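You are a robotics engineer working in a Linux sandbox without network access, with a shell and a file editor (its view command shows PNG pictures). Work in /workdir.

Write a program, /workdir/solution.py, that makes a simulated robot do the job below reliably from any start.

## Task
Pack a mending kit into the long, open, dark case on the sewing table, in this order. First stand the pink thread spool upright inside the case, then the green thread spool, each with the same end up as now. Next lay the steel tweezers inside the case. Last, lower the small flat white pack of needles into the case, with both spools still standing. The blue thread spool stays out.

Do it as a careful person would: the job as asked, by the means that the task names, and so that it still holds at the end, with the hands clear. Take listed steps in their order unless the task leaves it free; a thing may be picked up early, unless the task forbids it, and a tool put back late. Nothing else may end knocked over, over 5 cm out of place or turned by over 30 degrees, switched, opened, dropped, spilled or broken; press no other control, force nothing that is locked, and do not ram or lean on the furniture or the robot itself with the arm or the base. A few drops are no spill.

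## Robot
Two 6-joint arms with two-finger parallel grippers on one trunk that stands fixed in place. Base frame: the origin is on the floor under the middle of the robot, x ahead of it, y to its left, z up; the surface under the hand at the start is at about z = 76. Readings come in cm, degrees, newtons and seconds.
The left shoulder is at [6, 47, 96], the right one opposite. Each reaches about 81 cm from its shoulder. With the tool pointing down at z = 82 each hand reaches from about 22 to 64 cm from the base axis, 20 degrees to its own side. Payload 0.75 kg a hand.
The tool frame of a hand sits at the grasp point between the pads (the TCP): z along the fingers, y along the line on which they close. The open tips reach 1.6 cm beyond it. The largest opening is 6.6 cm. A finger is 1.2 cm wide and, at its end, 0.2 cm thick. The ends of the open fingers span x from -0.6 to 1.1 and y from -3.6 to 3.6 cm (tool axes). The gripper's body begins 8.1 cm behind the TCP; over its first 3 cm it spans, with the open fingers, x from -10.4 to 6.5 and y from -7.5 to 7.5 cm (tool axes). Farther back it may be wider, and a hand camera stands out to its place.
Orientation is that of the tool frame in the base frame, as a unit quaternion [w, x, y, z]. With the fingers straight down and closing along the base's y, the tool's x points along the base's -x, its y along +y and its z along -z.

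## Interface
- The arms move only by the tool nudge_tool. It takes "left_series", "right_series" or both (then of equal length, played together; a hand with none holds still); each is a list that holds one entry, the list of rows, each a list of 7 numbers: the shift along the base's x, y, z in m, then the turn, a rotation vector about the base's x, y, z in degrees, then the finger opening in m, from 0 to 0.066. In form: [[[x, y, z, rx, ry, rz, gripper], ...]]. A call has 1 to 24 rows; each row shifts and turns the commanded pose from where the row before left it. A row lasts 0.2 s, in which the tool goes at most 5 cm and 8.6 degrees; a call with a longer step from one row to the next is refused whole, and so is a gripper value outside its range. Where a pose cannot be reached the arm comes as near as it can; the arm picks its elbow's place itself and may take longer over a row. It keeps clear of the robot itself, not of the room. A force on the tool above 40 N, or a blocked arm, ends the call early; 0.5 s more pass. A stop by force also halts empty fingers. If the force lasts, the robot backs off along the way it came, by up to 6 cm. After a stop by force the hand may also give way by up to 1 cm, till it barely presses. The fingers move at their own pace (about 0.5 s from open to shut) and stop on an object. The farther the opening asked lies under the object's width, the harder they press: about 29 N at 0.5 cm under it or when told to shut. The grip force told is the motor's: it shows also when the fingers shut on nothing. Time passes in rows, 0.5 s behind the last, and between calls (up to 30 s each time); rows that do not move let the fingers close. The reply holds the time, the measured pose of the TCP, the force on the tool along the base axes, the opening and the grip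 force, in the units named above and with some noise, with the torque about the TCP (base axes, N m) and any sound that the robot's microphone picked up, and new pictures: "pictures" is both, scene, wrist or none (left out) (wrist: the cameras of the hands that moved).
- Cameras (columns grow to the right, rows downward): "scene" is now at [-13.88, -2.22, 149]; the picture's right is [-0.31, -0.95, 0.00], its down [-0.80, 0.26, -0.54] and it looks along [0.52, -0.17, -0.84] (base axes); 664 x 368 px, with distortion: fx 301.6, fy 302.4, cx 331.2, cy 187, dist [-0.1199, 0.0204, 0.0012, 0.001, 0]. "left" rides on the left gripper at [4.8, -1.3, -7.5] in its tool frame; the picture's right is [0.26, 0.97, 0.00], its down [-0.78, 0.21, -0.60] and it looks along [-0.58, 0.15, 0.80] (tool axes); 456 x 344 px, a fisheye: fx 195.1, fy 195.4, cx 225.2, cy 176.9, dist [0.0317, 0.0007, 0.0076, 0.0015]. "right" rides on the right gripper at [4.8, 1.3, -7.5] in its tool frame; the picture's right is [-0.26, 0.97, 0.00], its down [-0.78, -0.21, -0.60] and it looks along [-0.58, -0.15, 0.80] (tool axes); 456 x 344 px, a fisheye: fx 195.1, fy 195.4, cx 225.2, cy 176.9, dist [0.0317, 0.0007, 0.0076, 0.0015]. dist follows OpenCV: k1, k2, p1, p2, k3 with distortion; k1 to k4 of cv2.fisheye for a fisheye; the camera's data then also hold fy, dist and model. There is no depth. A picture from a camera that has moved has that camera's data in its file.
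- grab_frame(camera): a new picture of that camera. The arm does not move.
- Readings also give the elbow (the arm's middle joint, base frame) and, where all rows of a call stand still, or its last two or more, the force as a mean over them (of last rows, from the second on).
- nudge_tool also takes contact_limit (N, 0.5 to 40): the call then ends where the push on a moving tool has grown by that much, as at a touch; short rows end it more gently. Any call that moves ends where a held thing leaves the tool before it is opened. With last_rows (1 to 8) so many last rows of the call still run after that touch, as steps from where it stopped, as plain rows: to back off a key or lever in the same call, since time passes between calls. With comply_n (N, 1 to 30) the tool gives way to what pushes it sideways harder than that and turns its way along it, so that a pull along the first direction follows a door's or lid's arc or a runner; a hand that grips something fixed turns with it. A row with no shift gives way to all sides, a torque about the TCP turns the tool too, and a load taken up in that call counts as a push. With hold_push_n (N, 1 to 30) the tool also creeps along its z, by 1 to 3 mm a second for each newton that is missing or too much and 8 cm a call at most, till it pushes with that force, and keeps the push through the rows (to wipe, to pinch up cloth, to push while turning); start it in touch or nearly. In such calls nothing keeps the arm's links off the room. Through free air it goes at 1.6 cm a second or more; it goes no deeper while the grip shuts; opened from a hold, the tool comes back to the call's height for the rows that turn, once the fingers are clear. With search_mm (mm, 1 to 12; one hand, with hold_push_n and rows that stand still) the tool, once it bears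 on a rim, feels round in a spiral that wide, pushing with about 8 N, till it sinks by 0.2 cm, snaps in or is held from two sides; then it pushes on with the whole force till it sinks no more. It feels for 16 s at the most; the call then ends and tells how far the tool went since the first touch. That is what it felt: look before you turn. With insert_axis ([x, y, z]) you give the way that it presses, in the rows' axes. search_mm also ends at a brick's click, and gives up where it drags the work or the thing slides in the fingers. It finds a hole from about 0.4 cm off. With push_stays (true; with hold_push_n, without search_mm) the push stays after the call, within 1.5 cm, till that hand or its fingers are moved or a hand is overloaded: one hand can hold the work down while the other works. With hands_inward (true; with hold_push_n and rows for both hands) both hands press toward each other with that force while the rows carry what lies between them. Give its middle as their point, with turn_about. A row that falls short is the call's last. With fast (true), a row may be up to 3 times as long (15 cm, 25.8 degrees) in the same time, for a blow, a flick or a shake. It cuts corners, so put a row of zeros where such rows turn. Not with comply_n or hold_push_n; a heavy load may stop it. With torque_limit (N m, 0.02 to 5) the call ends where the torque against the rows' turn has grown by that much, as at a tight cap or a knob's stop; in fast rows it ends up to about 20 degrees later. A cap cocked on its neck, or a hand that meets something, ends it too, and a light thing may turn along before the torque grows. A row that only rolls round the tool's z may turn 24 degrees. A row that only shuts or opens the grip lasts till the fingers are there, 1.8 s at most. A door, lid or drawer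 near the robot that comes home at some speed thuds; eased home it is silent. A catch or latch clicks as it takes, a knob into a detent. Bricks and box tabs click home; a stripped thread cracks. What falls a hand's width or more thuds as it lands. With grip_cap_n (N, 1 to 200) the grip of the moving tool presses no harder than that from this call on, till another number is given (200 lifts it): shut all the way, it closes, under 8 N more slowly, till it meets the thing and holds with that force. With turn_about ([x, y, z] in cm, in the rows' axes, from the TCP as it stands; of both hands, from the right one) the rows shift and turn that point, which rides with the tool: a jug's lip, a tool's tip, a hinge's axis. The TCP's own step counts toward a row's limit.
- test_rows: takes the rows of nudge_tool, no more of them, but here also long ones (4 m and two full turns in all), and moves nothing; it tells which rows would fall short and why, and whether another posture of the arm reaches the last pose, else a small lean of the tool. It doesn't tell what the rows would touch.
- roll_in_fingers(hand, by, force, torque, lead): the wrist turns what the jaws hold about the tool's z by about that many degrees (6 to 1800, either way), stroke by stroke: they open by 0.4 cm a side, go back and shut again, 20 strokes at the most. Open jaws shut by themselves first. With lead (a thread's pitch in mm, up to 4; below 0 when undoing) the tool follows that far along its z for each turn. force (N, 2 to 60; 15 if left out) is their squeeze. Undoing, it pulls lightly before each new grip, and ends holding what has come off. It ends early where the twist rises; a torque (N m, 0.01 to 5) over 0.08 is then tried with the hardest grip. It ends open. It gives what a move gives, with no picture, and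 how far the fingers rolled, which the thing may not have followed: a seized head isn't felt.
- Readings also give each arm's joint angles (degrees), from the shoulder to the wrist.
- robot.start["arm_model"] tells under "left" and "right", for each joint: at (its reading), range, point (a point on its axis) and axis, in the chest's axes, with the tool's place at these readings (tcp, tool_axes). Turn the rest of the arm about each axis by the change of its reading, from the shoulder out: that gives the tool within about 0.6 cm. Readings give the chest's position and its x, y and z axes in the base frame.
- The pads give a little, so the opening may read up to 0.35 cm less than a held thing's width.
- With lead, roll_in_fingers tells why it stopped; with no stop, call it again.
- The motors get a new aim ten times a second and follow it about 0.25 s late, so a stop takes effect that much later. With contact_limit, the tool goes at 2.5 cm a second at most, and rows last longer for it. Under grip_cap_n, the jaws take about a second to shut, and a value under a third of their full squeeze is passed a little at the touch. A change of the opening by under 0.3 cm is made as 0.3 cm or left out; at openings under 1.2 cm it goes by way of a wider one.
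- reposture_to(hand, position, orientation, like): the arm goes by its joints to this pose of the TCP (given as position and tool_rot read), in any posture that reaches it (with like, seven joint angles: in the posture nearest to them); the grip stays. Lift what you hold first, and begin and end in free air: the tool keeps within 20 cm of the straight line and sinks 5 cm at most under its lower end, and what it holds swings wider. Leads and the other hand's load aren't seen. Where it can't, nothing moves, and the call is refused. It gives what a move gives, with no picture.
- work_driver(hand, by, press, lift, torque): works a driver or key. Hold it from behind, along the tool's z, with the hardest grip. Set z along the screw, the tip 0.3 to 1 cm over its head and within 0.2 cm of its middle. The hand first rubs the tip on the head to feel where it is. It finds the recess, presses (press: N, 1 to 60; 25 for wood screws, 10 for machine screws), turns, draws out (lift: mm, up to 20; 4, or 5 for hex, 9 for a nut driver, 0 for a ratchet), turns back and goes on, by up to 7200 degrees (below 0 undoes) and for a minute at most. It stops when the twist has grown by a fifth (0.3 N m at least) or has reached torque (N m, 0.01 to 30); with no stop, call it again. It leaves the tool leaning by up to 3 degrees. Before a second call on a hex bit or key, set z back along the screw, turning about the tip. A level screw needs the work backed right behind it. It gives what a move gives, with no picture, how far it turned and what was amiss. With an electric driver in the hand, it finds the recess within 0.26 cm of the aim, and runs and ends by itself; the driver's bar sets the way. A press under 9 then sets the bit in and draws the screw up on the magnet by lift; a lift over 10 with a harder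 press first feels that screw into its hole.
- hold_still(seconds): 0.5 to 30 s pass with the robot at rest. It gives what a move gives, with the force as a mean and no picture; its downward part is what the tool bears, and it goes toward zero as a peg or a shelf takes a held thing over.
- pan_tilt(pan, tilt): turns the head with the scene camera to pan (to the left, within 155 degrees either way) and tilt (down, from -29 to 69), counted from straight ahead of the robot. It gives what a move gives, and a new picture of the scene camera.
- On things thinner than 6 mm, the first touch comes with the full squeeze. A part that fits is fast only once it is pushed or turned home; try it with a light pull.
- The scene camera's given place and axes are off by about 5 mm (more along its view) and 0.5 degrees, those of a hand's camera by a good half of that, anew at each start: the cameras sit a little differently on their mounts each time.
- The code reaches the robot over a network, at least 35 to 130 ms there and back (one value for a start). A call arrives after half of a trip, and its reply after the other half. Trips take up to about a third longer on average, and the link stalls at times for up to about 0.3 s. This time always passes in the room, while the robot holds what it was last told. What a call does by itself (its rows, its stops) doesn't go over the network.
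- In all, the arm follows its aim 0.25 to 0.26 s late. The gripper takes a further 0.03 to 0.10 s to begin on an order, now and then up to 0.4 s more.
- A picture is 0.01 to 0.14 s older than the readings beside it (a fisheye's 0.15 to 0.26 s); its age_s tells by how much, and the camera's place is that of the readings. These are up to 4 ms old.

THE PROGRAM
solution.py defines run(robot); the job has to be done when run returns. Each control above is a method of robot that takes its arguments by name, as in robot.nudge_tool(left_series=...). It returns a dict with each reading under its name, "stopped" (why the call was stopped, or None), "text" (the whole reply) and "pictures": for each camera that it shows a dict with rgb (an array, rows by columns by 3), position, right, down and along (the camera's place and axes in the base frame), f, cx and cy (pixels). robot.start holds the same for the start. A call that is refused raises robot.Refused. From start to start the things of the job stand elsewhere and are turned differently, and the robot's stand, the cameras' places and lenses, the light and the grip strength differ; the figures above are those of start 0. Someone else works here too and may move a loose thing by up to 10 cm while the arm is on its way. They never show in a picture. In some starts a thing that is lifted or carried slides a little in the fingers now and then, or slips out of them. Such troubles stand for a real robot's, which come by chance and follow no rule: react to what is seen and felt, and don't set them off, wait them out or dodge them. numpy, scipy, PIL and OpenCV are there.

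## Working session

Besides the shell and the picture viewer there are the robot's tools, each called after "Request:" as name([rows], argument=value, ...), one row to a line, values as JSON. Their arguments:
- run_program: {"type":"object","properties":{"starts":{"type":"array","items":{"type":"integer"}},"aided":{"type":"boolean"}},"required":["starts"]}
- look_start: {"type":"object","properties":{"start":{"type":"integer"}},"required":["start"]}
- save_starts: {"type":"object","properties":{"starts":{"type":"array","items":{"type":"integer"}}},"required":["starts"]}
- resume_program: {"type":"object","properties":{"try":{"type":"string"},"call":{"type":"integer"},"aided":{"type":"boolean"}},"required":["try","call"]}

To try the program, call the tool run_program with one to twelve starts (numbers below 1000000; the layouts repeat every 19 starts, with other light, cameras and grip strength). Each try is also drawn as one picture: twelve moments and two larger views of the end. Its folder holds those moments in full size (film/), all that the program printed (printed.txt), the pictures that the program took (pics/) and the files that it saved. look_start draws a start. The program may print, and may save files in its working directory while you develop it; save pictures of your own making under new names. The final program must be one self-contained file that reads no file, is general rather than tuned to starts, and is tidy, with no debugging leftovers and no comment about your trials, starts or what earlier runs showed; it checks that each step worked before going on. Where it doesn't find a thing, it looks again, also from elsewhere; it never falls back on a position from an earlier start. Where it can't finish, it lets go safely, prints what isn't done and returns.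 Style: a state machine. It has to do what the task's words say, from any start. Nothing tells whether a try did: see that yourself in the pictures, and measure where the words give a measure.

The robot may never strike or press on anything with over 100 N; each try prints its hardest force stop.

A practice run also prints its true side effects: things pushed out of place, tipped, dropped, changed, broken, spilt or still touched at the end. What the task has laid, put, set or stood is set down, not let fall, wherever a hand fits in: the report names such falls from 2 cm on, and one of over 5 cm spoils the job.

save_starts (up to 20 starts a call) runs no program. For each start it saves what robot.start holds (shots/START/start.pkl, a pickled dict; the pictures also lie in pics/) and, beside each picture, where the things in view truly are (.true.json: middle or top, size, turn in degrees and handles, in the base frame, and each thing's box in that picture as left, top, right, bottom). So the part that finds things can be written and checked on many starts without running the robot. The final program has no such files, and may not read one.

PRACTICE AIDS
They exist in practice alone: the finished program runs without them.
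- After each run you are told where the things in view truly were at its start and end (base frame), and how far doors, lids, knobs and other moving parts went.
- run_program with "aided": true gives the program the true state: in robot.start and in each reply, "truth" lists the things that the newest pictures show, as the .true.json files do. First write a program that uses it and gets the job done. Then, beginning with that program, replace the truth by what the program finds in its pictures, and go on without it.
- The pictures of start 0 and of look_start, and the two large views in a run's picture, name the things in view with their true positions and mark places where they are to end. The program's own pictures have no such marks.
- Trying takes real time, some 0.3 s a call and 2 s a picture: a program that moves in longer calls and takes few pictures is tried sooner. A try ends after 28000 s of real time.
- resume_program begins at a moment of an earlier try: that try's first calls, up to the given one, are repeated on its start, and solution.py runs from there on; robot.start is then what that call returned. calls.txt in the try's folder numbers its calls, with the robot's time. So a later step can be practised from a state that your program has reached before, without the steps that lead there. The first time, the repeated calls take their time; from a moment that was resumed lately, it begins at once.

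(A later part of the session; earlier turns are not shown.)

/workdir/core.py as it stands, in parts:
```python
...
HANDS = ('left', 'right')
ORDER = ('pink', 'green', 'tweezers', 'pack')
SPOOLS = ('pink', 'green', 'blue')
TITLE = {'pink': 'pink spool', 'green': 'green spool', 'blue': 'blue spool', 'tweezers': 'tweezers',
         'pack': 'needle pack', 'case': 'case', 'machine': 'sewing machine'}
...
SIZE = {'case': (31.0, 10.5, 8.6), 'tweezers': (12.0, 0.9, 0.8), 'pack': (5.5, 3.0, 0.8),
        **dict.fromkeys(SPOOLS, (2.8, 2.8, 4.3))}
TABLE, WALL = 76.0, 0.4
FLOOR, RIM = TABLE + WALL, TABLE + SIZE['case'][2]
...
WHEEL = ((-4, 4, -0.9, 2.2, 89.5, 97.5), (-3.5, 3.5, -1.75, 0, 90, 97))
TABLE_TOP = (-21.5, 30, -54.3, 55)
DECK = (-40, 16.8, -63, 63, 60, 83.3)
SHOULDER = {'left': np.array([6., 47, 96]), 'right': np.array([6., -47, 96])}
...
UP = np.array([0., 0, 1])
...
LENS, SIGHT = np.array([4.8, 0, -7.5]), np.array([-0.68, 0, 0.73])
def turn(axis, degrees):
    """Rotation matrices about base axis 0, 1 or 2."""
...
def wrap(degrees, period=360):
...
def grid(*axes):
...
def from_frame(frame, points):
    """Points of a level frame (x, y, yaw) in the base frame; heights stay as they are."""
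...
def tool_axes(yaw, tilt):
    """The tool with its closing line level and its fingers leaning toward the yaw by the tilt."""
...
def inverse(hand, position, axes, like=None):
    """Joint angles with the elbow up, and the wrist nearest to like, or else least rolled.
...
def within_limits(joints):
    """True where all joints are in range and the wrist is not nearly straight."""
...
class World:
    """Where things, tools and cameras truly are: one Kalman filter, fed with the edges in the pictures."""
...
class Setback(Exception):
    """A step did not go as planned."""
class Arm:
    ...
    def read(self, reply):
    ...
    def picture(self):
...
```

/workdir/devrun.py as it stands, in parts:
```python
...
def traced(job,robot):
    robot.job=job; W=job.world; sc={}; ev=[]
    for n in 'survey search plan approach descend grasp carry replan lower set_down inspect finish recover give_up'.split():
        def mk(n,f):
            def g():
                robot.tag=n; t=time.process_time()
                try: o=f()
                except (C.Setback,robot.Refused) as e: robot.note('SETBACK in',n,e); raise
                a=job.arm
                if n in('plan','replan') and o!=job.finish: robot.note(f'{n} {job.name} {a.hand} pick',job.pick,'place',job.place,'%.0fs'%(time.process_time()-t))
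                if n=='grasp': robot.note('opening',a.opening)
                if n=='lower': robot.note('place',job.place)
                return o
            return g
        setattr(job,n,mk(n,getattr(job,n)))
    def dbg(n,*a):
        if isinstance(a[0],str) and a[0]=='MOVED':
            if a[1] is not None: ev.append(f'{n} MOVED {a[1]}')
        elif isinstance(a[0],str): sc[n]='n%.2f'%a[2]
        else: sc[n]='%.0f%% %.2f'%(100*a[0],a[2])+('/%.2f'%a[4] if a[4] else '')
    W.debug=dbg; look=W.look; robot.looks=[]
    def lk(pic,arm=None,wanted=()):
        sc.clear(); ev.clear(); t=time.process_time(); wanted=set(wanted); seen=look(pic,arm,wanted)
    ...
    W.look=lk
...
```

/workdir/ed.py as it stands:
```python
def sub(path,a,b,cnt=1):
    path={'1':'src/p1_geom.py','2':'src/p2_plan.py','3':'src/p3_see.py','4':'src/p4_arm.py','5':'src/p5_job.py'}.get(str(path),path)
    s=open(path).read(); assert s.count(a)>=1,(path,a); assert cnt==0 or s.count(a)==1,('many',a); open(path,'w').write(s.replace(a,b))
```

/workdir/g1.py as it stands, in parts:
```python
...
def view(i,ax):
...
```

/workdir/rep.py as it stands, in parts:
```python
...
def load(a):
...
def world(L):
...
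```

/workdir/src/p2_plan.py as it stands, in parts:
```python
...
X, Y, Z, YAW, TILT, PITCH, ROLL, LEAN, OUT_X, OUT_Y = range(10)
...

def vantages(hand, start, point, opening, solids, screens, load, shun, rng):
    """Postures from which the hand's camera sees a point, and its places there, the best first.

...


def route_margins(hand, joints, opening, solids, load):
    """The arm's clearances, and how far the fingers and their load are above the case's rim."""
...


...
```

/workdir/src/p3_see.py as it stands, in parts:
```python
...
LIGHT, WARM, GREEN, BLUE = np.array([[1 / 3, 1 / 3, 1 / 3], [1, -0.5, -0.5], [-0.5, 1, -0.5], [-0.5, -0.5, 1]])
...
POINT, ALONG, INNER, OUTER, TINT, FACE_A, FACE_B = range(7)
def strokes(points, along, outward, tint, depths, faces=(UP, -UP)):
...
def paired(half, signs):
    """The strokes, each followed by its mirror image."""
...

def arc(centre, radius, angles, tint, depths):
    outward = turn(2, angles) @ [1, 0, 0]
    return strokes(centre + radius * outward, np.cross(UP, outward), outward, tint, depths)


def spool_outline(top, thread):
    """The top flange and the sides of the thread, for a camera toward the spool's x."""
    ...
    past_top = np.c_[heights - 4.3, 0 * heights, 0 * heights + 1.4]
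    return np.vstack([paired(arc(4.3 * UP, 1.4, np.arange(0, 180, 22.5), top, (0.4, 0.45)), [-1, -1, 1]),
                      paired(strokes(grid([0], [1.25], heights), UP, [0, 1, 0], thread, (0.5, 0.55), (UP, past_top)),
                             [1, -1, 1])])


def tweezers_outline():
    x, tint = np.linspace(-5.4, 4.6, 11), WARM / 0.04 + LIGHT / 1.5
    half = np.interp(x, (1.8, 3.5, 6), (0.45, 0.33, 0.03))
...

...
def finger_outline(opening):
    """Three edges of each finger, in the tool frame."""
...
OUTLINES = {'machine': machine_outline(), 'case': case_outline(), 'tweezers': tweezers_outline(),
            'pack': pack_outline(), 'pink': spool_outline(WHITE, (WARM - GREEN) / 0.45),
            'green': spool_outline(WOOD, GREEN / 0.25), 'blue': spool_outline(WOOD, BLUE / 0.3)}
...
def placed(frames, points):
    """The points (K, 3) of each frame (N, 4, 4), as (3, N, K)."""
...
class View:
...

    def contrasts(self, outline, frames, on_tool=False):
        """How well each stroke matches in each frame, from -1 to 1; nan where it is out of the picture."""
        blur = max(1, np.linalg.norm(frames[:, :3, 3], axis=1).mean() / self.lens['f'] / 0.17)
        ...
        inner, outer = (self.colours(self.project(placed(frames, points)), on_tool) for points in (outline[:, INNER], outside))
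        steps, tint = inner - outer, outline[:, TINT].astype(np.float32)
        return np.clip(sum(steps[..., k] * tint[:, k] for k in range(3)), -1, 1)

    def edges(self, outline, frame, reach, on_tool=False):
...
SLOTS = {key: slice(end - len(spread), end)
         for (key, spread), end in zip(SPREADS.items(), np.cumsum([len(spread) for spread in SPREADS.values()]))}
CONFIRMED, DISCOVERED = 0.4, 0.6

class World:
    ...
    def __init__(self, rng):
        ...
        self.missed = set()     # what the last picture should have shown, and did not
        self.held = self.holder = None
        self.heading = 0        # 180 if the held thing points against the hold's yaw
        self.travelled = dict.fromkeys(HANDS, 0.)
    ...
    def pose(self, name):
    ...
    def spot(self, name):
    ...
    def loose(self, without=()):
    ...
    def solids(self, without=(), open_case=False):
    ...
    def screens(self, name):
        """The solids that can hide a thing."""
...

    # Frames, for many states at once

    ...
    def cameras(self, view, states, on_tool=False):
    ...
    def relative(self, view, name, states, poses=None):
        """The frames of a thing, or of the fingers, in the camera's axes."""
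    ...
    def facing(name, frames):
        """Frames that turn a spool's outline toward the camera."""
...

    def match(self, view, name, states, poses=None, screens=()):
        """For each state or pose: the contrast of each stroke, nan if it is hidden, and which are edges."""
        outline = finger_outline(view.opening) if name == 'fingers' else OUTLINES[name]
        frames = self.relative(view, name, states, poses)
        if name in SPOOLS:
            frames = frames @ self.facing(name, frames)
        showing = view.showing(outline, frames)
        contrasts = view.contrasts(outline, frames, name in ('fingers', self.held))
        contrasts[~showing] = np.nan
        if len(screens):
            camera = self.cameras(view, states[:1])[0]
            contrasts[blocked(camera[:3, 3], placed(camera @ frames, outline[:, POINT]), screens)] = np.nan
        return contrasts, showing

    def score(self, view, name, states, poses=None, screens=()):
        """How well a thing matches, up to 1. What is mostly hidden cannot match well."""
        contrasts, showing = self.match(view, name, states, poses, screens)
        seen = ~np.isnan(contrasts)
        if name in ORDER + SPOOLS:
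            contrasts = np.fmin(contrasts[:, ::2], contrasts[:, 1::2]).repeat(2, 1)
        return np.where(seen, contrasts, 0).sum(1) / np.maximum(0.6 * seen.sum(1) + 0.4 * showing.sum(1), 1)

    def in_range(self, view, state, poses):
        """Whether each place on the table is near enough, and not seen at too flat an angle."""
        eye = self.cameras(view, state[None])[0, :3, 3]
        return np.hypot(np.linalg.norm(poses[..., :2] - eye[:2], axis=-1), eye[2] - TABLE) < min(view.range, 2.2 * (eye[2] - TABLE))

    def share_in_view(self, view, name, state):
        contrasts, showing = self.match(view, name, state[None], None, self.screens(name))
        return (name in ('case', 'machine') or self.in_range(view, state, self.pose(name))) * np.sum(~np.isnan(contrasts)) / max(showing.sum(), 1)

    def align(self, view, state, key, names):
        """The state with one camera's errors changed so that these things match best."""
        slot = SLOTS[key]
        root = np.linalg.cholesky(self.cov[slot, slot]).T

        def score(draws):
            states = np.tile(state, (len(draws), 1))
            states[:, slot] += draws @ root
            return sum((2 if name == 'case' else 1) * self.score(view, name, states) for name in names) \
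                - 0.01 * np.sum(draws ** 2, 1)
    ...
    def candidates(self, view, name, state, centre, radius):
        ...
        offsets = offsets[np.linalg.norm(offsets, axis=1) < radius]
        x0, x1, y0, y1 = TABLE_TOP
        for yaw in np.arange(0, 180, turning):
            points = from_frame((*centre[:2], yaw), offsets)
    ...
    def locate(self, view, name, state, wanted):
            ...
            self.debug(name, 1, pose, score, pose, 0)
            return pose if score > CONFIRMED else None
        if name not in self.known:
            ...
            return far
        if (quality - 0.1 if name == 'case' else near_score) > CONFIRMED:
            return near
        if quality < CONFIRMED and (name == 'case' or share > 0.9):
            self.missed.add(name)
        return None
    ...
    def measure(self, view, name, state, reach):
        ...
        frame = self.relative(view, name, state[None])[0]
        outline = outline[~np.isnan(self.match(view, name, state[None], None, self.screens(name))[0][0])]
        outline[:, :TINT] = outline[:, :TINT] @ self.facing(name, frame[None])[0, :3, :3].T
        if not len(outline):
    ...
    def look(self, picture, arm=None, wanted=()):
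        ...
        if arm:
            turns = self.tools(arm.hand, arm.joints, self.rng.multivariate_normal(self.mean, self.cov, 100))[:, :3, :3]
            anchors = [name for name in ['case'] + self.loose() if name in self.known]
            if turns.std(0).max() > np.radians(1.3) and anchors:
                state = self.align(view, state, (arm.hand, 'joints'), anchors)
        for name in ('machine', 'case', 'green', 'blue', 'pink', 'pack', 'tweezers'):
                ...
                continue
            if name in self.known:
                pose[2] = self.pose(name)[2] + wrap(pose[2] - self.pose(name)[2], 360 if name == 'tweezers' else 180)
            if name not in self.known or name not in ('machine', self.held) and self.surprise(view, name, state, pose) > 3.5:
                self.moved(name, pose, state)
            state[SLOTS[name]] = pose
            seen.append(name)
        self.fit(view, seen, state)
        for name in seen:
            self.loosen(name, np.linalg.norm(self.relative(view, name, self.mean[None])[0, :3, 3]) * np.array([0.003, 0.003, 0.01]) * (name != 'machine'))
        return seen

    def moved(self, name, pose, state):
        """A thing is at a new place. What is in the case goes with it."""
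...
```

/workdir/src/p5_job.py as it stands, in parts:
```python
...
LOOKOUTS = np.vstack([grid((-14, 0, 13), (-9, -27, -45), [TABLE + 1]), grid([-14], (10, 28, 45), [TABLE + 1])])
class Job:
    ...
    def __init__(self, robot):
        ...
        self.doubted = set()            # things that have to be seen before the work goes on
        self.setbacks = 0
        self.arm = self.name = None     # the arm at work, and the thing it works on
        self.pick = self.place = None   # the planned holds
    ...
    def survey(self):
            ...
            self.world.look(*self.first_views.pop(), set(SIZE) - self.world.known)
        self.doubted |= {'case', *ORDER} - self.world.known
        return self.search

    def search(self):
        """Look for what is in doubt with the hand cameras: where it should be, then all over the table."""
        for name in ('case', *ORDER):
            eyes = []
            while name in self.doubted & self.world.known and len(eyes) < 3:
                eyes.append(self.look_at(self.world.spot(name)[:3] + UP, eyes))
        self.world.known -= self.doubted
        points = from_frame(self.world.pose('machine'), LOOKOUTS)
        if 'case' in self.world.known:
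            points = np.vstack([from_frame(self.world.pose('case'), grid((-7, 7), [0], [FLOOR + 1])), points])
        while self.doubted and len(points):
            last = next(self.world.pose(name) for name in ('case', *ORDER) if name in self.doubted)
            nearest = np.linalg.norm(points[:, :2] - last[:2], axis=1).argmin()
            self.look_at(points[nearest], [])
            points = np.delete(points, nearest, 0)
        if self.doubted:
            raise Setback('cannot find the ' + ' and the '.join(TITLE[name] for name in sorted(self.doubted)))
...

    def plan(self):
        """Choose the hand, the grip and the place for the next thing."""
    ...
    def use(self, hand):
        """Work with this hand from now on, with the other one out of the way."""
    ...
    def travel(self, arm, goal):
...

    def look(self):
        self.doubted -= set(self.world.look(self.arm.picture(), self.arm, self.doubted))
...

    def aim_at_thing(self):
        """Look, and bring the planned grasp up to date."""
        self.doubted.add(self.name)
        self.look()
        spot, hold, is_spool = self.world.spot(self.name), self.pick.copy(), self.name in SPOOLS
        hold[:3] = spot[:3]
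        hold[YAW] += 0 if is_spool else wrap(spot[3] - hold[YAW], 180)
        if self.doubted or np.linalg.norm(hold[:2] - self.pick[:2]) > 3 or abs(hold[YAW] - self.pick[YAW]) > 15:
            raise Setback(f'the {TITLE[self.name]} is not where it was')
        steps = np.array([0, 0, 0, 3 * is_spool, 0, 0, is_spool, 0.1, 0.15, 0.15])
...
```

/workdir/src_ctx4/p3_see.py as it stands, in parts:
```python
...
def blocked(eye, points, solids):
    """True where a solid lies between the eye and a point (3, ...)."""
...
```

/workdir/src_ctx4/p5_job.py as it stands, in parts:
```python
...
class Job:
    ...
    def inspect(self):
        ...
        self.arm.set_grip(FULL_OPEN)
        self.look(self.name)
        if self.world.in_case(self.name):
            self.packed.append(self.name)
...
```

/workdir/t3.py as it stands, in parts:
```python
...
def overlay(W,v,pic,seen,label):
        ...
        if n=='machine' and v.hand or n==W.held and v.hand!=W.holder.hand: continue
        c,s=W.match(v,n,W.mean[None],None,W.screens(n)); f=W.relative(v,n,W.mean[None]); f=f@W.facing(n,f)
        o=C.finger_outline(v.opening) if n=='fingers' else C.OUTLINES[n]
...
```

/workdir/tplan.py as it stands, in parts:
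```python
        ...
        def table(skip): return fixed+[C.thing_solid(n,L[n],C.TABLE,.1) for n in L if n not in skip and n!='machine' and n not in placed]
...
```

```bash
cd /workdir && cat > calls.py <<'E'
import sys,pickle,types,numpy as np,core as C
np.set_printoptions(precision=1,suppress=True,linewidth=170,sign=' ')
log=pickle.load(open(f'runs/{sys.argv[1]}/log.pkl','rb')); arms={h:C.Arm(types.SimpleNamespace(start=log[0][2]),h) for h in C.HANDS}
for i,(k,a,r,m) in enumerate(log[:int(sys.argv[3])+1]):
    if not isinstance(r,dict): print(i,k,r[:150]); continue
    for arm in arms.values(): arm.read(r)
    h=a.get('hand') or [x for x in C.HANDS if x+'_series' in a]
    if i<int(sys.argv[2]) or not h: continue
    h=h if isinstance(h,str) else h[0]; rows=np.array(a.get(h+'_series',[[[0]*7]])[0]); A=arms[h]
    print(i,m['tag'][:4],h[0],k[:3],len(rows),rows[:,:3].sum(0)*100,'pos',A.position,'F',np.array(r[h+'_contact_force']).round(0),'o',A.opening,'q',A.joints.round(0),(r['stopped'] or '')[:40])
E
python calls.py 012_start5 72 100; python rep.py 012_start5 66 100 | cut -c1-200
```

```text
72 plan r nud 24 [-21.2 -45.6  23.2] pos [ 34.6 -49.3 116.3] F [ 13.   0.  10.] o 6.6 q [ -2. -15.  -4.  -4. 103. -27.] 
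73 plan r nud 7 [-11.9  -2.    0.2] pos [ 22.4 -51.6 117.1] F [10. -2.  9.] o 6.6 q [-15. -32.   8.  -0. 112.   1.] 
74 appr l nud 3 [ 0.  0.  0.] pos [  22.8   51.   117. ] F [ 1. -1.  2.] o 2.75 q [ 15. -32.   8.  -2. 112.   4.] 
75 appr l nud 15 [ 11.3 -32.3 -29.7] pos [ 33.9  18.9  87. ] F [-12.  11.   1.] o 2.75 q [-39.  24.   6. -13.  74. -36.] 
76 appr l nud 1 [ 0.  0.  0.] pos [ 33.9  18.9  87. ] F [-11.  10.   2.] o 2.75 q [-39.  24.   6. -13.  73. -37.] 
77 desc l nud 6 [-0.2 -0.1 -6. ] pos [ 33.9  18.6  81.4] F [ 4. -1.  6.] o 2.75 q [-39.  29.  10. -14.  63. -34.] 
78 desc l nud 1 [ 0.  0.  0.] pos [ 33.9  18.6  81.4] F [ 4. -2.  6.] o 2.75 q [-39.  29.  10. -14.  63. -34.] 
79 gras l nud 3 [-0.2  0.1 -2. ] pos [ 33.7  18.6  79.5] F [ 2.  0.  6.] o 2.75 q [-40.  31.  10. -14.  60. -33.] 
80 gras l nud 3 [ 0.1  0.2 -1.8] pos [ 33.6  18.7  77.8] F [ 3. -2.  9.] o 2.74 q [-40.  33.  11. -15.  58. -33.] 
81 gras l nud 2 [ 0.3 -0.1  0. ] pos [ 33.6  18.6  77.8] F [-9.  5.  8.] o 2.77 q [-39.  33.  11. -15.  58. -33.] 
82 gras l nud 3 [ 0.  0.  0.] pos [ 33.6  18.8  77.8] F [-8.  6.  0.] o 0.8 q [-39.  33.  11. -15.  58. -33.] stopped in row 1 (left hand): the force 
83 reco l nud 3 [ 0.  0.  0.] pos [ 33.7  18.8  77.8] F [ 4. -2.  3.] o 2.7 q [-39.  33.  11. -15.  58. -33.] 
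84 reco l rep 1 [ 0  0  0] pos [ 33.7  18.8  77.8] F [ 0.  1.  9.] o 2.74 q [-39.  33.  11. -15.  58. -33.] 
85 reco l nud 4 [ 0.3 -0.4  2.3] pos [ 33.3  19.1  78.3] F [-1.  2. -9.] o 2.79 q [-39.  33.  11. -14.  60. -33.] 
86 reco l nud 8 [-0.  -0.1  9.7] pos [ 33.4  18.8  87.9] F [-0.  2. -9.] o 2.79 q [-39.  22.   7. -13.  73. -37.] 
87 insp l nud 3 [ 0.  0.  0.] pos [ 33.5  18.8  87.9] F [-0. -1. -8.] o 6.6 q [-39.  22.   7. -13.  73. -37.] 
88 insp l nud 1 [ 0.  0.  0.] pos [ 33.5  18.8  88. ] F [ 2. -0. -7.] o 6.6 q [-39.  22.   7. -13.  73. -37.] 
89 appr l nud 3 [ 0.  0.  0.] pos [ 33.6  18.6  88.2] F [ 4. -2. -5.] o 2.79 q [-40.  22.   7. -13.  73. -37.] 
90 appr l nud 4 [-0.4  0.1  0.2] pos [ 33.4  18.7  88.5] F [ 12. -11.  -2.] o 2.79 q [-45.  15.  15.  -2.  60. -46.] 
91 appr l nud 1 [ 0.  0.  0.] pos [ 33.4  18.8  88.5] F [ 13. -11.  -3.] o 2.79 q [-45.  15.  15.  -2.  60. -46.] 
92 desc l nud 7 [-0.2  0.3 -8.9] pos [ 33.4  18.8  81. ] F [ 1.  1.  5.] o 2.79 q [-45.  23.  19.  -2.  48. -46.] 
93 desc l nud 1 [ 0.  0.  0.] pos [ 33.4  18.8  81. ] F [ 1.  0.  5.] o 2.79 q [-45.  23.  19.  -2.  48. -46.] 
94 gras l nud 2 [ 0.1  0.3 -1.4] pos [ 33.3  18.9  79.6] F [-2.  2.  4.] o 2.79 q [-45.  25.  20.  -2.  46. -47.] 
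95 gras l nud 3 [ 0.1  0.  -1.7] pos [ 33.4  19.   77.9] F [ 2. -4.  6.] o 2.79 q [-45.  27.  20.  -2.  43. -47.] 
96 gras l nud 3 [ 0.  0.  0.] pos [ 33.4  19.1  77.9] F [ 3. -3.  9.] o 0.8 q [-45.  27.  20.  -2.  43. -46.] 
97 gras l nud 5 [ 0.5 -0.7  3.2] pos [ 33.3  19.2  79.4] F [ -2.   2. -10.] o 0.8 q [-45.  25.  20.  -2.  46. -46.] 
98 gras l nud 8 [-0.3  0.   9. ] pos [ 33.1  19.   88.3] F [ -1.   1. -10.] o 0.8 q [-45.  15.  16.  -2.  60. -47.] 
99 carr l nud 7 [ -1.8 -17.2  -1.2] pos [ 31.9   1.6  88. ] F [-13.  22.  -3.] o 0.8 q [-60.  39. -24.  -2.  75. -55.] 
100 carr l nud 1 [ 0.  0.  0.] pos [ 31.9   1.6  88. ] F [-11.  20.  -1.] o 0.8 q [-60.  39. -24.  -2.  75. -55.] 
 71 #13 insp r |gre 100% 1.00 (0.1 0.2) |pin 69% 0.91 (0.1 0.2)
 73 plan tweezers left pick [ 33.4  18.9  76.    5.6 -15.    0.    0.    0.    0.    0. ] place [ 53.4   8.5  76.5  85.2 -15.    3.8  -0.5   0.    0.    0. ] 3s
 76 #14 appr l |twe 88% 0.71/0.72 (0.3 0.4 -0)
 78 #15 desc l |twe 100% 0.96 (0.2 0.4 -0)
 82 SETBACK in grasp the left arm was stopped: stopped in row 1 (left hand): the force on the tool passed its limit at 40 N (the readings are from after the stop); the commanded pose is now the measur
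 88 #16 insp l |cas 17% 0.33 (0.2 0.4 -0) |twe 100% 0.95 (0.1 0.3 0)
 88 plan tweezers left pick [ 33.1  19.   76.    6.1   0.    0.    0.    0.    0.    0. ] place [ 31.6   1.6  76.    0.    0.    0.    0.    0.    0.    0. ] 6s
 91 #17 appr l |twe 100% 0.83/0.83 (0.1 0.3 -0)
 93 #18 desc l |twe 100% 0.98 (0.1 0.3 -0)
 98 opening 0.8
100 #19 carr l
```

```bash
cd /workdir && python - <<'E'
from ed import sub
sub(3,"WARM / 0.04 + LIGHT / 1.5","WARM / 0.05")
sub(3,'''def arc(centre, radius, angles, tint, depths):
    outward = turn(2, angles) @ [1, 0, 0]
    return strokes(centre + radius * outward, np.cross(UP, outward), outward, tint, depths)
''','''def arc(centre, radius, angles, tint, depths, faces=(UP, -UP)):
    outward = turn(2, angles) @ [1, 0, 0]
    return strokes(centre + radius * outward, np.cross(UP, outward), outward, tint, depths, faces)
''')
sub(3,'''    return np.vstack([paired(arc(4.3 * UP, 1.4, np.arange(0, 180, 22.5), top, (0.4, 0.45)), [-1, -1, 1]),
                      paired(strokes(grid([0], [1.25], heights), UP, [0, 1, 0], thread, (0.5, 0.55), (UP, past_top)),
                             [1, -1, 1])])
''','''    flange = arc(4.3 * UP, 1.4, np.arange(0, 180, 22.5), top, (0.4, 0.45))
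    flange = paired(flange, [-1, -1, 1])
    flange[:, FACE_A], flange[:, FACE_B] = (-0.3, 0, 1), 0
    sides = strokes(grid([0], [1.25], heights), UP, [0, 1, 0], thread, (0.5, 0.55), (UP, past_top))
    return np.vstack([flange, paired(sides, [1, -1, 1])])
''')
sub(3,'''def arc(centre, radius, angles, tint, depths, faces=(UP, -UP)):''','''def arc(centre, radius, angles, tint, depths):''')
sub(3,"outward, tint, depths, faces)\n\n\ndef spool","outward, tint, depths)\n\n\ndef spool")
sub(3,'''    flange = arc(4.3 * UP, 1.4, np.arange(0, 180, 22.5), top, (0.4, 0.45))
    flange = paired(flange, [-1, -1, 1])
''','''    flange = paired(arc(4.3 * UP, 1.4, np.arange(0, 180, 22.5), top, (0.4, 0.45)), [-1, -1, 1])
''')
sub(3,'''    def contrasts(self, outline, frames, on_tool=False):
        """How well each stroke matches in each frame, from -1 to 1; nan where it is out of the picture."""''',
'''    def steps(self, outline, frames, on_tool=False):
        """The step in colour across each stroke, in each frame; nan where it is out of the picture."""''')
sub(3,'''        steps, tint = inner - outer, outline[:, TINT].astype(np.float32)
        return np.clip(sum(steps[..., k] * tint[:, k] for k in range(3)), -1, 1)
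''','''        return inner - outer
''')
s=open('src/p3_see.py').read(); i=s.index("    def match("); j=s.index("    def align(")
s=s[:i]+'''    def match(self, view, name, states, poses=None, screens=()):
        """For each state or pose: how well each stroke matches, from -1 to 1 or nan if it is hidden;
        which strokes are edges; and how much lightness adds to their tint."""
        outline = finger_outline(view.opening) if name == 'fingers' else OUTLINES[name]
        frames = self.relative(view, name, states, poses)
        if name in SPOOLS:
            frames = frames @ self.facing(name, frames)
        showing = view.showing(outline, frames)
        steps = np.moveaxis(view.steps(outline, frames, name in ('fingers', self.held)), -1, 0)
        contrasts = sum(step * weights for step, weights in zip(steps, outline[:, TINT].T.astype(np.float32)))
        contrasts[~showing] = np.nan
        if len(screens):
            camera = self.cameras(view, states[:1])[0]
            contrasts[blocked(camera[:3, 3], placed(camera @ frames, outline[:, POINT]), screens)] = np.nan
        shine = np.zeros_like(contrasts)
        if name == 'tweezers':
            # Steel may look lighter or darker than what it lies on, but it does so on both of its sides.
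            lighter = (steps[0] + steps[1] + steps[2]) / 3 + 0 * contrasts
            shine = np.sign(lighter[:, ::2] + lighter[:, 1::2]).repeat(2, 1) / 0.3
            contrasts += shine * lighter
        return np.clip(contrasts, -1, 1), showing, shine

    def score(self, view, name, states, poses=None, screens=()):
        """How well a thing matches, up to 1. What is mostly hidden cannot match well."""
        contrasts, showing, _ = self.match(view, name, states, poses, screens)
        seen = ~np.isnan(contrasts)
        if name in ORDER + SPOOLS:
            contrasts = np.fmin(contrasts[:, ::2], contrasts[:, 1::2]).repeat(2, 1)
        return np.where(seen, contrasts, 0).sum(1) / np.maximum(0.6 * seen.sum(1) + 0.4 * showing.sum(1), 1)

    def eye(self, view, state):
        return self.cameras(view, state[None])[0, :3, 3]

    def in_range(self, view, state, poses, slant=2.2):
        """Whether each place on the table is near enough, and not seen at too flat an angle."""
        x, y, height = self.eye(view, state) - TABLE * UP
        return np.hypot(np.linalg.norm(poses[..., :2] - [x, y], axis=-1), height) < min(view.range, slant * height)

    def share_in_view(self, view, name, state):
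        if name in SIZE and name != 'case' and not self.in_range(view, state, self.pose(name), 5 if name in SPOOLS else 2.5):
            return 0.
        contrasts, showing, _ = self.match(view, name, state[None], None, self.screens(name))
        return np.sum(~np.isnan(contrasts)) / max(showing.sum(), 1)

'''+s[j:]
open('src/p3_see.py','w').write(s)
sub(3,'''        outline = outline[~np.isnan(self.match(view, name, state[None], None, self.screens(name))[0][0])]
''','''        contrasts, _, shine = self.match(view, name, state[None], None, self.screens(name))
        outline[:, TINT] += shine[0, :, None] * LIGHT
        outline = outline[~np.isnan(contrasts[0])]
''')
sub(3,'''        if (quality - 0.1 if name == 'case' else near_score) > CONFIRMED:
            return near
        if quality < CONFIRMED and (name == 'case' or share > 0.9):
''','''        if quality > CONFIRMED and (near_score > REFUTED or name == 'case'):
            return near
        if quality < REFUTED:
''')
sub(3,"return pose if score > CONFIRMED else None","return pose if score > REFUTED else None")
sub(3,"CONFIRMED, DISCOVERED = 0.4, 0.6","REFUTED, CONFIRMED, DISCOVERED = 0.4, 0.5, 0.6")
sub(3,'''            if name in self.known:
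                pose[2] = self.pose(name)[2] + wrap(pose[2] - self.pose(name)[2], 360 if name == 'tweezers' else 180)
''','''            if name in self.known:
                half_turns = 180 * round((pose[2] - self.pose(name)[2]) / 180)
                if name == 'tweezers':
                    self.mean[SLOTS[name]][2] += half_turns
                else:
                    pose[2] -= half_turns
''')
sub(3,'''                self.moved(name, pose, state)
''','''                self.moved(name, pose, state)
                if name == 'tweezers':
                    self.glimpse = self.eye(view, state)[:2]
''')
sub(3,'''        return seen

    def moved''','''        # A lamp's reflection can look like the tweezers, but it does not stay put when the camera moves.
        if 'tweezers' in seen and self.glimpse is not None:
            if np.linalg.norm(self.eye(view, self.mean)[:2] - self.glimpse) < 6:
                seen.remove('tweezers')
            else:
                self.glimpse = None
        return seen

    def moved''')
sub(3,"        self.held = self.holder = None\n        self.heading","        self.glimpse = None     # from where the tweezers were seen, if they were seen from there only\n        self.held = self.holder = None\n        self.heading")
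sub(3,'''            turns = self.tools(arm.hand, arm.joints, self.rng.multivariate_normal(self.mean, self.cov, 100))[:, :3, :3]
            anchors = [name for name in ['case'] + self.loose() if name in self.known]
            if turns.std(0).max() > np.radians(1.3) and anchors:
''','''            anchors = [name for name in ['case'] + self.loose() if name in self.known]
            if self.unsure(arm) and anchors:
''')
sub(3,'''    # Frames, for many''','''    def unsure(self, arm):
        """Whether it is still little known how the tool is truly turned."""
        tools = self.tools(arm.hand, arm.joints, self.rng.multivariate_normal(self.mean, self.cov, 200))
        return tools[:, :3, :3].std(0).max() > np.radians(1.3)

    # Frames, for many''')
sub(3,"        x0, x1, y0, y1 = TABLE_TOP\n        for yaw","        x0, x1, y0, y1 = FREE_TOP\n        for yaw")
sub(2,'''    x0, x1, y0, y1 = TABLE_TOP
''','''    x0, _, y0, _ = FREE_TOP
''')
sub(1,"TABLE_TOP = (-21.5, 30, -54.3, 55)","FREE_TOP = (-21.5, 17, -54.3, 55)       # the part of the table where loose things can be")
# job
s=open('src/p5_job.py').read(); i=s.index("    def search("); j=s.index("    def plan(")
s=s[:i]+'''    def search(self):
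        """Look for what is in doubt with the hand cameras: where it should be, then all over the table."""
        for name in ('case', *ORDER):
            points = list(from_frame(self.world.pose('machine'), LOOKOUTS))
            if 'case' in self.world.known:
                points += list(from_frame(self.world.pose('case'), grid((-7, 7), [0], [FLOOR + 1])))
            last = self.world.pose(name)[:2] if self.world.pose(name).any() else points[0][:2]
            points.sort(key=lambda point: -np.linalg.norm(point[:2] - last))
            while not self.confirm(name):
                self.world.known.discard(name)
                if not points:
                    raise Setback(f'cannot find the {TITLE[name]}')
                self.look_at(points.pop())
        return self.replan if self.world.held else self.plan

'''+s[j:]
i=s.index("    def look(self)"); j=s.index("    def aim_at_thing(")
s=s[:i]+'''    def look(self, *wanted):
        self.doubted -= set(self.world.look(self.arm.picture(), self.arm, self.doubted.union(wanted)))
        self.eyes.append(self.arm.position + self.arm.axes @ LENS)

    def look_at(self, point, hands=HANDS):
        """Look at a point from a new place, if there is one within reach."""
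        hands = sorted(hands, key=lambda hand: np.linalg.norm(SHOULDER[hand] - point) - 30 * (self.arms[hand] is self.arm))
        for arm in [self.arm] if self.world.held else [self.arms[hand] for hand in hands]:
            goal = vantage(arm.hand, arm.joints, point, arm.opening, self.world.solids(),
                           self.world.solids(open_case=True), self.world.load(), self.eyes[-3:], self.rng)
            if goal is not None:
                self.use(arm.hand)
                self.travel(arm, goal)
                return self.look()

    def confirm(self, name):
        """Whether a thing is beyond doubt, after looking at its place from up to three sides."""
        for _ in range(3):
            if name in self.doubted & self.world.known:
                self.look_at(self.world.spot(name)[:3] + UP)
        return name not in self.doubted

'''+s[j:]
open('src/p5_job.py','w').write(s)
sub(5,"        self.setbacks = 0\n","        self.eyes = []                  # where the hand cameras have looked from\n        self.setbacks = 0\n")
sub(5,'''        self.doubted.add(self.name)
        self.look()
        spot,''','''        self.look(self.name)
        spot,''')
sub(5,'''        if self.doubted or np.linalg.norm(hold[:2] - self.pick[:2]) > 3 or abs(hold[YAW] - self.pick[YAW]) > 15:
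''','''        if self.name in self.world.missed or np.linalg.norm(hold[:2] - self.pick[:2]) > 3 \\
                or abs(hold[YAW] - self.pick[YAW]) > 15:
''')
sub(5,'''        self.doubted |= {'case', *ORDER} - self.world.known
        return self.search
''','''        self.doubted |= {'case', *ORDER} - self.world.known
        if self.world.glimpse is not None:
            self.doubted.add('tweezers')
        return self.calibrate

    def calibrate(self):
        """Let each hand's camera see known things, till it is clear how its tool truly stands."""
        for name in ('case', *ORDER):
            for arm in self.arms.values():
                if name in self.world.known and not self.world.held and self.world.unsure(arm):
                    self.look_at(self.world.spot(name)[:3] + UP, [arm.hand])
        return self.search
''')
s=open('src/p2_plan.py').read(); i=s.index("def vantages("); j=s.index("def route_margins(")
s=s[:i]+'''def vantage(hand, start, point, opening, solids, screens, load, shun, rng):
    """A posture from which the hand's camera sees a point, away from the camera places to shun; or None."""
    axes, reach = tool_axes(rng.uniform(0, 360, 2000), rng.uniform(-45, 25, 2000)), rng.uniform(22, 38, 2000)
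    eyes = point - reach[:, None] * (axes @ SIGHT)
    joints = inverse(hand, eyes - axes @ LENS, axes)
    costs = reach / 12 + 4 * (point[2] - eyes[:, 2]) / reach + np.abs(joints - start) @ [2, 1, 1, 1, 1, 0.5] / 150
    for eye in shun:
        costs += 3 * (np.linalg.norm(eyes[:, :2] - eye[:2], axis=1) < 8)
    fit = within_limits(joints) & (joints[:, 4] > 0) & (joints[:, 2] > -40) & ~blocked(point, eyes.T, screens)
    fit[fit] = route_margins(hand, joints[fit], opening, solids, load).min(1) > 2.5
    return joints[fit][costs[fit].argmin()] if fit.any() else None


'''+s[j:]
open('src/p2_plan.py','w').write(s)
E
sed -i "s/survey search plan/survey calibrate search plan/" devrun.py; sed -i 's/c,s=W.match(/c,s,_=W.match(/' t3.py; sh build.sh; bash two.sh t1.py "0 1 2 3 4 5 6 012_start2 012_start8" "8 9 10 11 14 15 16 17 012_start13"
```

```text
0            5s |mac 0.93  0.8  0.4 -0 |cas 1.00 -0.1 -0.2  0 |gre 0.98 -0.3 -0.2 |blu 1.00 -0.3 -0.2 |pin 1.00 -0.2 -0.1 |pac 1.00 -0.2 -0.2  1 |twe 0.68 ---- ----   
1            5s |mac 0.98  1.6  0.6 -0 |cas 0.99 -0.4 -0.2 -1 |gre 1.00 -1.1  0.0 |blu 0.98 -1.0 -0.1 |pin 1.00 -0.7  0.0 |pac 1.00 -1.0  0.1 -0 |twe 0.71 ---- ----   
2            5s |mac 0.94  0.7  0.3 -0 |cas 1.00  0.6  0.1 -0 |gre 0.89  0.2 -0.1 |blu 0.56 ---- ---- |pin 0.95 -0.1  0.0 |pac 0.96  0.3  0.1  2 |twe 0.83 ---- ----   
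3            4s |mac 0.73 -1.7 -1.2 -0 |cas 0.93  0.8  1.1  0 |gre 0.97  0.1  1.6 |blu 1.00  0.1  1.9 |pin 1.00 -0.1  0.9 |pac 1.00  0.6  1.5 -0 |twe 0.87 ---- ----   
4            5s |mac 0.97  1.1  0.8 -1 |cas 0.99  0.3 -0.3  1 |gre 0.96  0.0 -0.3 |blu 0.99  0.1 -0.3 |pin 1.00 -0.1 -0.2 |pac 1.00  0.1 -0.3 -0 |twe 0.91 ---- ----   
5            5s |mac 0.76  1.1  1.1 -1 |cas 0.93 -0.2 -0.3 -1 |gre 1.00 -0.8 -0.2 |blu 0.88 -0.7 -0.1 |pin 1.00 -0.2  0.0 |pac 1.00 -0.3 -0.1 -0 |twe 0.90 ---- ----   
6            4s |mac 0.77  0.5  0.3  0 |cas 0.97 -0.4 -0.1  0 |gre 0.99 -0.8  0.0 |blu 0.96 -0.8 -0.1 |pin 1.00 -0.4  0.0 |pac 1.00 -0.6  0.0 -0 |twe 0.97 ---- ----   
012_start2   4s |mac 0.95  0.5  0.4 -0 |cas 1.00  0.4  0.0 -0 |gre 0.89  0.0 -0.2 |blu 0.62 ---- ---- |pin 0.99 -0.1 -0.1 |pac 0.97  0.3  0.0  2 |twe 0.95 ---- ----   
012_start8   3s |mac 0.95  1.0 -0.1 -1 |cas 1.00 -0.4 -0.3 -1 |gre 0.92 -1.0  0.1 |blu 0.91 -0.9 -0.2 |pin 1.00 -0.5  0.0 |pac 1.00 -0.5  0.1 -1 |twe 0.80 ---- ----   
8            4s |mac 0.63  0.6 -0.0 -1 |cas 0.85 -0.2 -0.4 -1 |gre 0.95 -0.8 -0.1 |blu 0.29 ---- ---- |pin 1.00 -0.3 -0.1 |pac 0.98 -0.4 -0.0 -2 |twe 0.81 ---- ----   
9            4s |mac 0.80  0.4  0.2 -1 |cas 0.94  0.3 -0.5  0 |gre 1.00 -0.2 -0.4 |blu 0.94 -0.1 -0.4 |pin 0.99  0.1 -0.1 |pac 1.00 -0.0 -0.4 -0 |twe 0.77 ---- ----   
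10           4s |mac 0.95  0.7  1.8  1 |cas 0.99  0.2 -0.1  0 |gre 0.98 -0.1 -0.3 |blu 0.90 ---- ---- |pin 1.00 -0.2 -0.1 |pac 1.00 -0.0 -0.4  0 |twe 0.83 ---- ----   
11           4s |mac 0.98  0.6  0.5 -1 |cas 1.00  0.1 -0.4 -1 |gre 0.95 -0.4 -0.3 |blu 0.77 -0.3 -0.4 |pin 1.00 -0.0 -0.2 |pac 1.00 -0.1 -0.3 -0 |twe 0.70 ---- ----   
14           4s |mac 0.82  1.0  1.1 -1 |cas 0.99  0.1 -0.4 -1 |gre 1.00 -0.4 -0.4 |blu 0.91 -0.3 -0.4 |pin 1.00 -0.1 -0.2 |pac 1.00 -0.2 -0.3  1 |twe 0.75 ---- ----   
15           4s |mac 0.98  1.2  1.0 -0 |cas 1.00  0.0 -0.1 -0 |gre 0.99 -0.3 -0.1 |blu 1.00 -0.2 -0.1 |pin 1.00 -0.2 -0.1 |pac 1.00 -0.1 -0.1 -0 |twe 0.80 ---- ----   
16           4s |mac 0.98  1.7  0.2 -0 |cas 0.97  0.2 -0.5 -0 |gre 1.00 -0.4 -0.3 |blu 0.94 -0.2 -0.4 |pin 1.00 -0.2 -0.2 |pac 1.00 -0.4 -0.3 -1 |twe 0.93 ---- ----   
17           4s |mac 0.97  0.5  0.4 -1 |cas 0.98 -0.2 -0.1 -0 |gre 0.97 -0.6 -0.0 |blu 1.00 -0.7 -0.1 |pin 1.00 -0.4  0.1 |pac 1.00 -0.4  0.0 -0 |twe 0.85 ---- ----   
012_start13  4s |mac 0.94 -0.1  0.4 -1 |cas 1.00 -0.0 -0.2 -1 |gre 0.90 -0.2 -0.2 |blu 0.98 -0.3 -0.2 |pin 0.99 -0.2 -0.0 |pac 1.00 -0.1 -0.1  1 |twe 0.81 ---- ----   
```

```bash
cd /workdir
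cat > sm.sh <<'E'
cd /workdir; for r in runs/$1_start*; do r=${r#runs/}; echo == $r; python rep.py $r | grep -E "SETBACK|MOVED|TILT|TEXT" | cut -c1-${2:-170}; done
E
```

```text
(no output)
```

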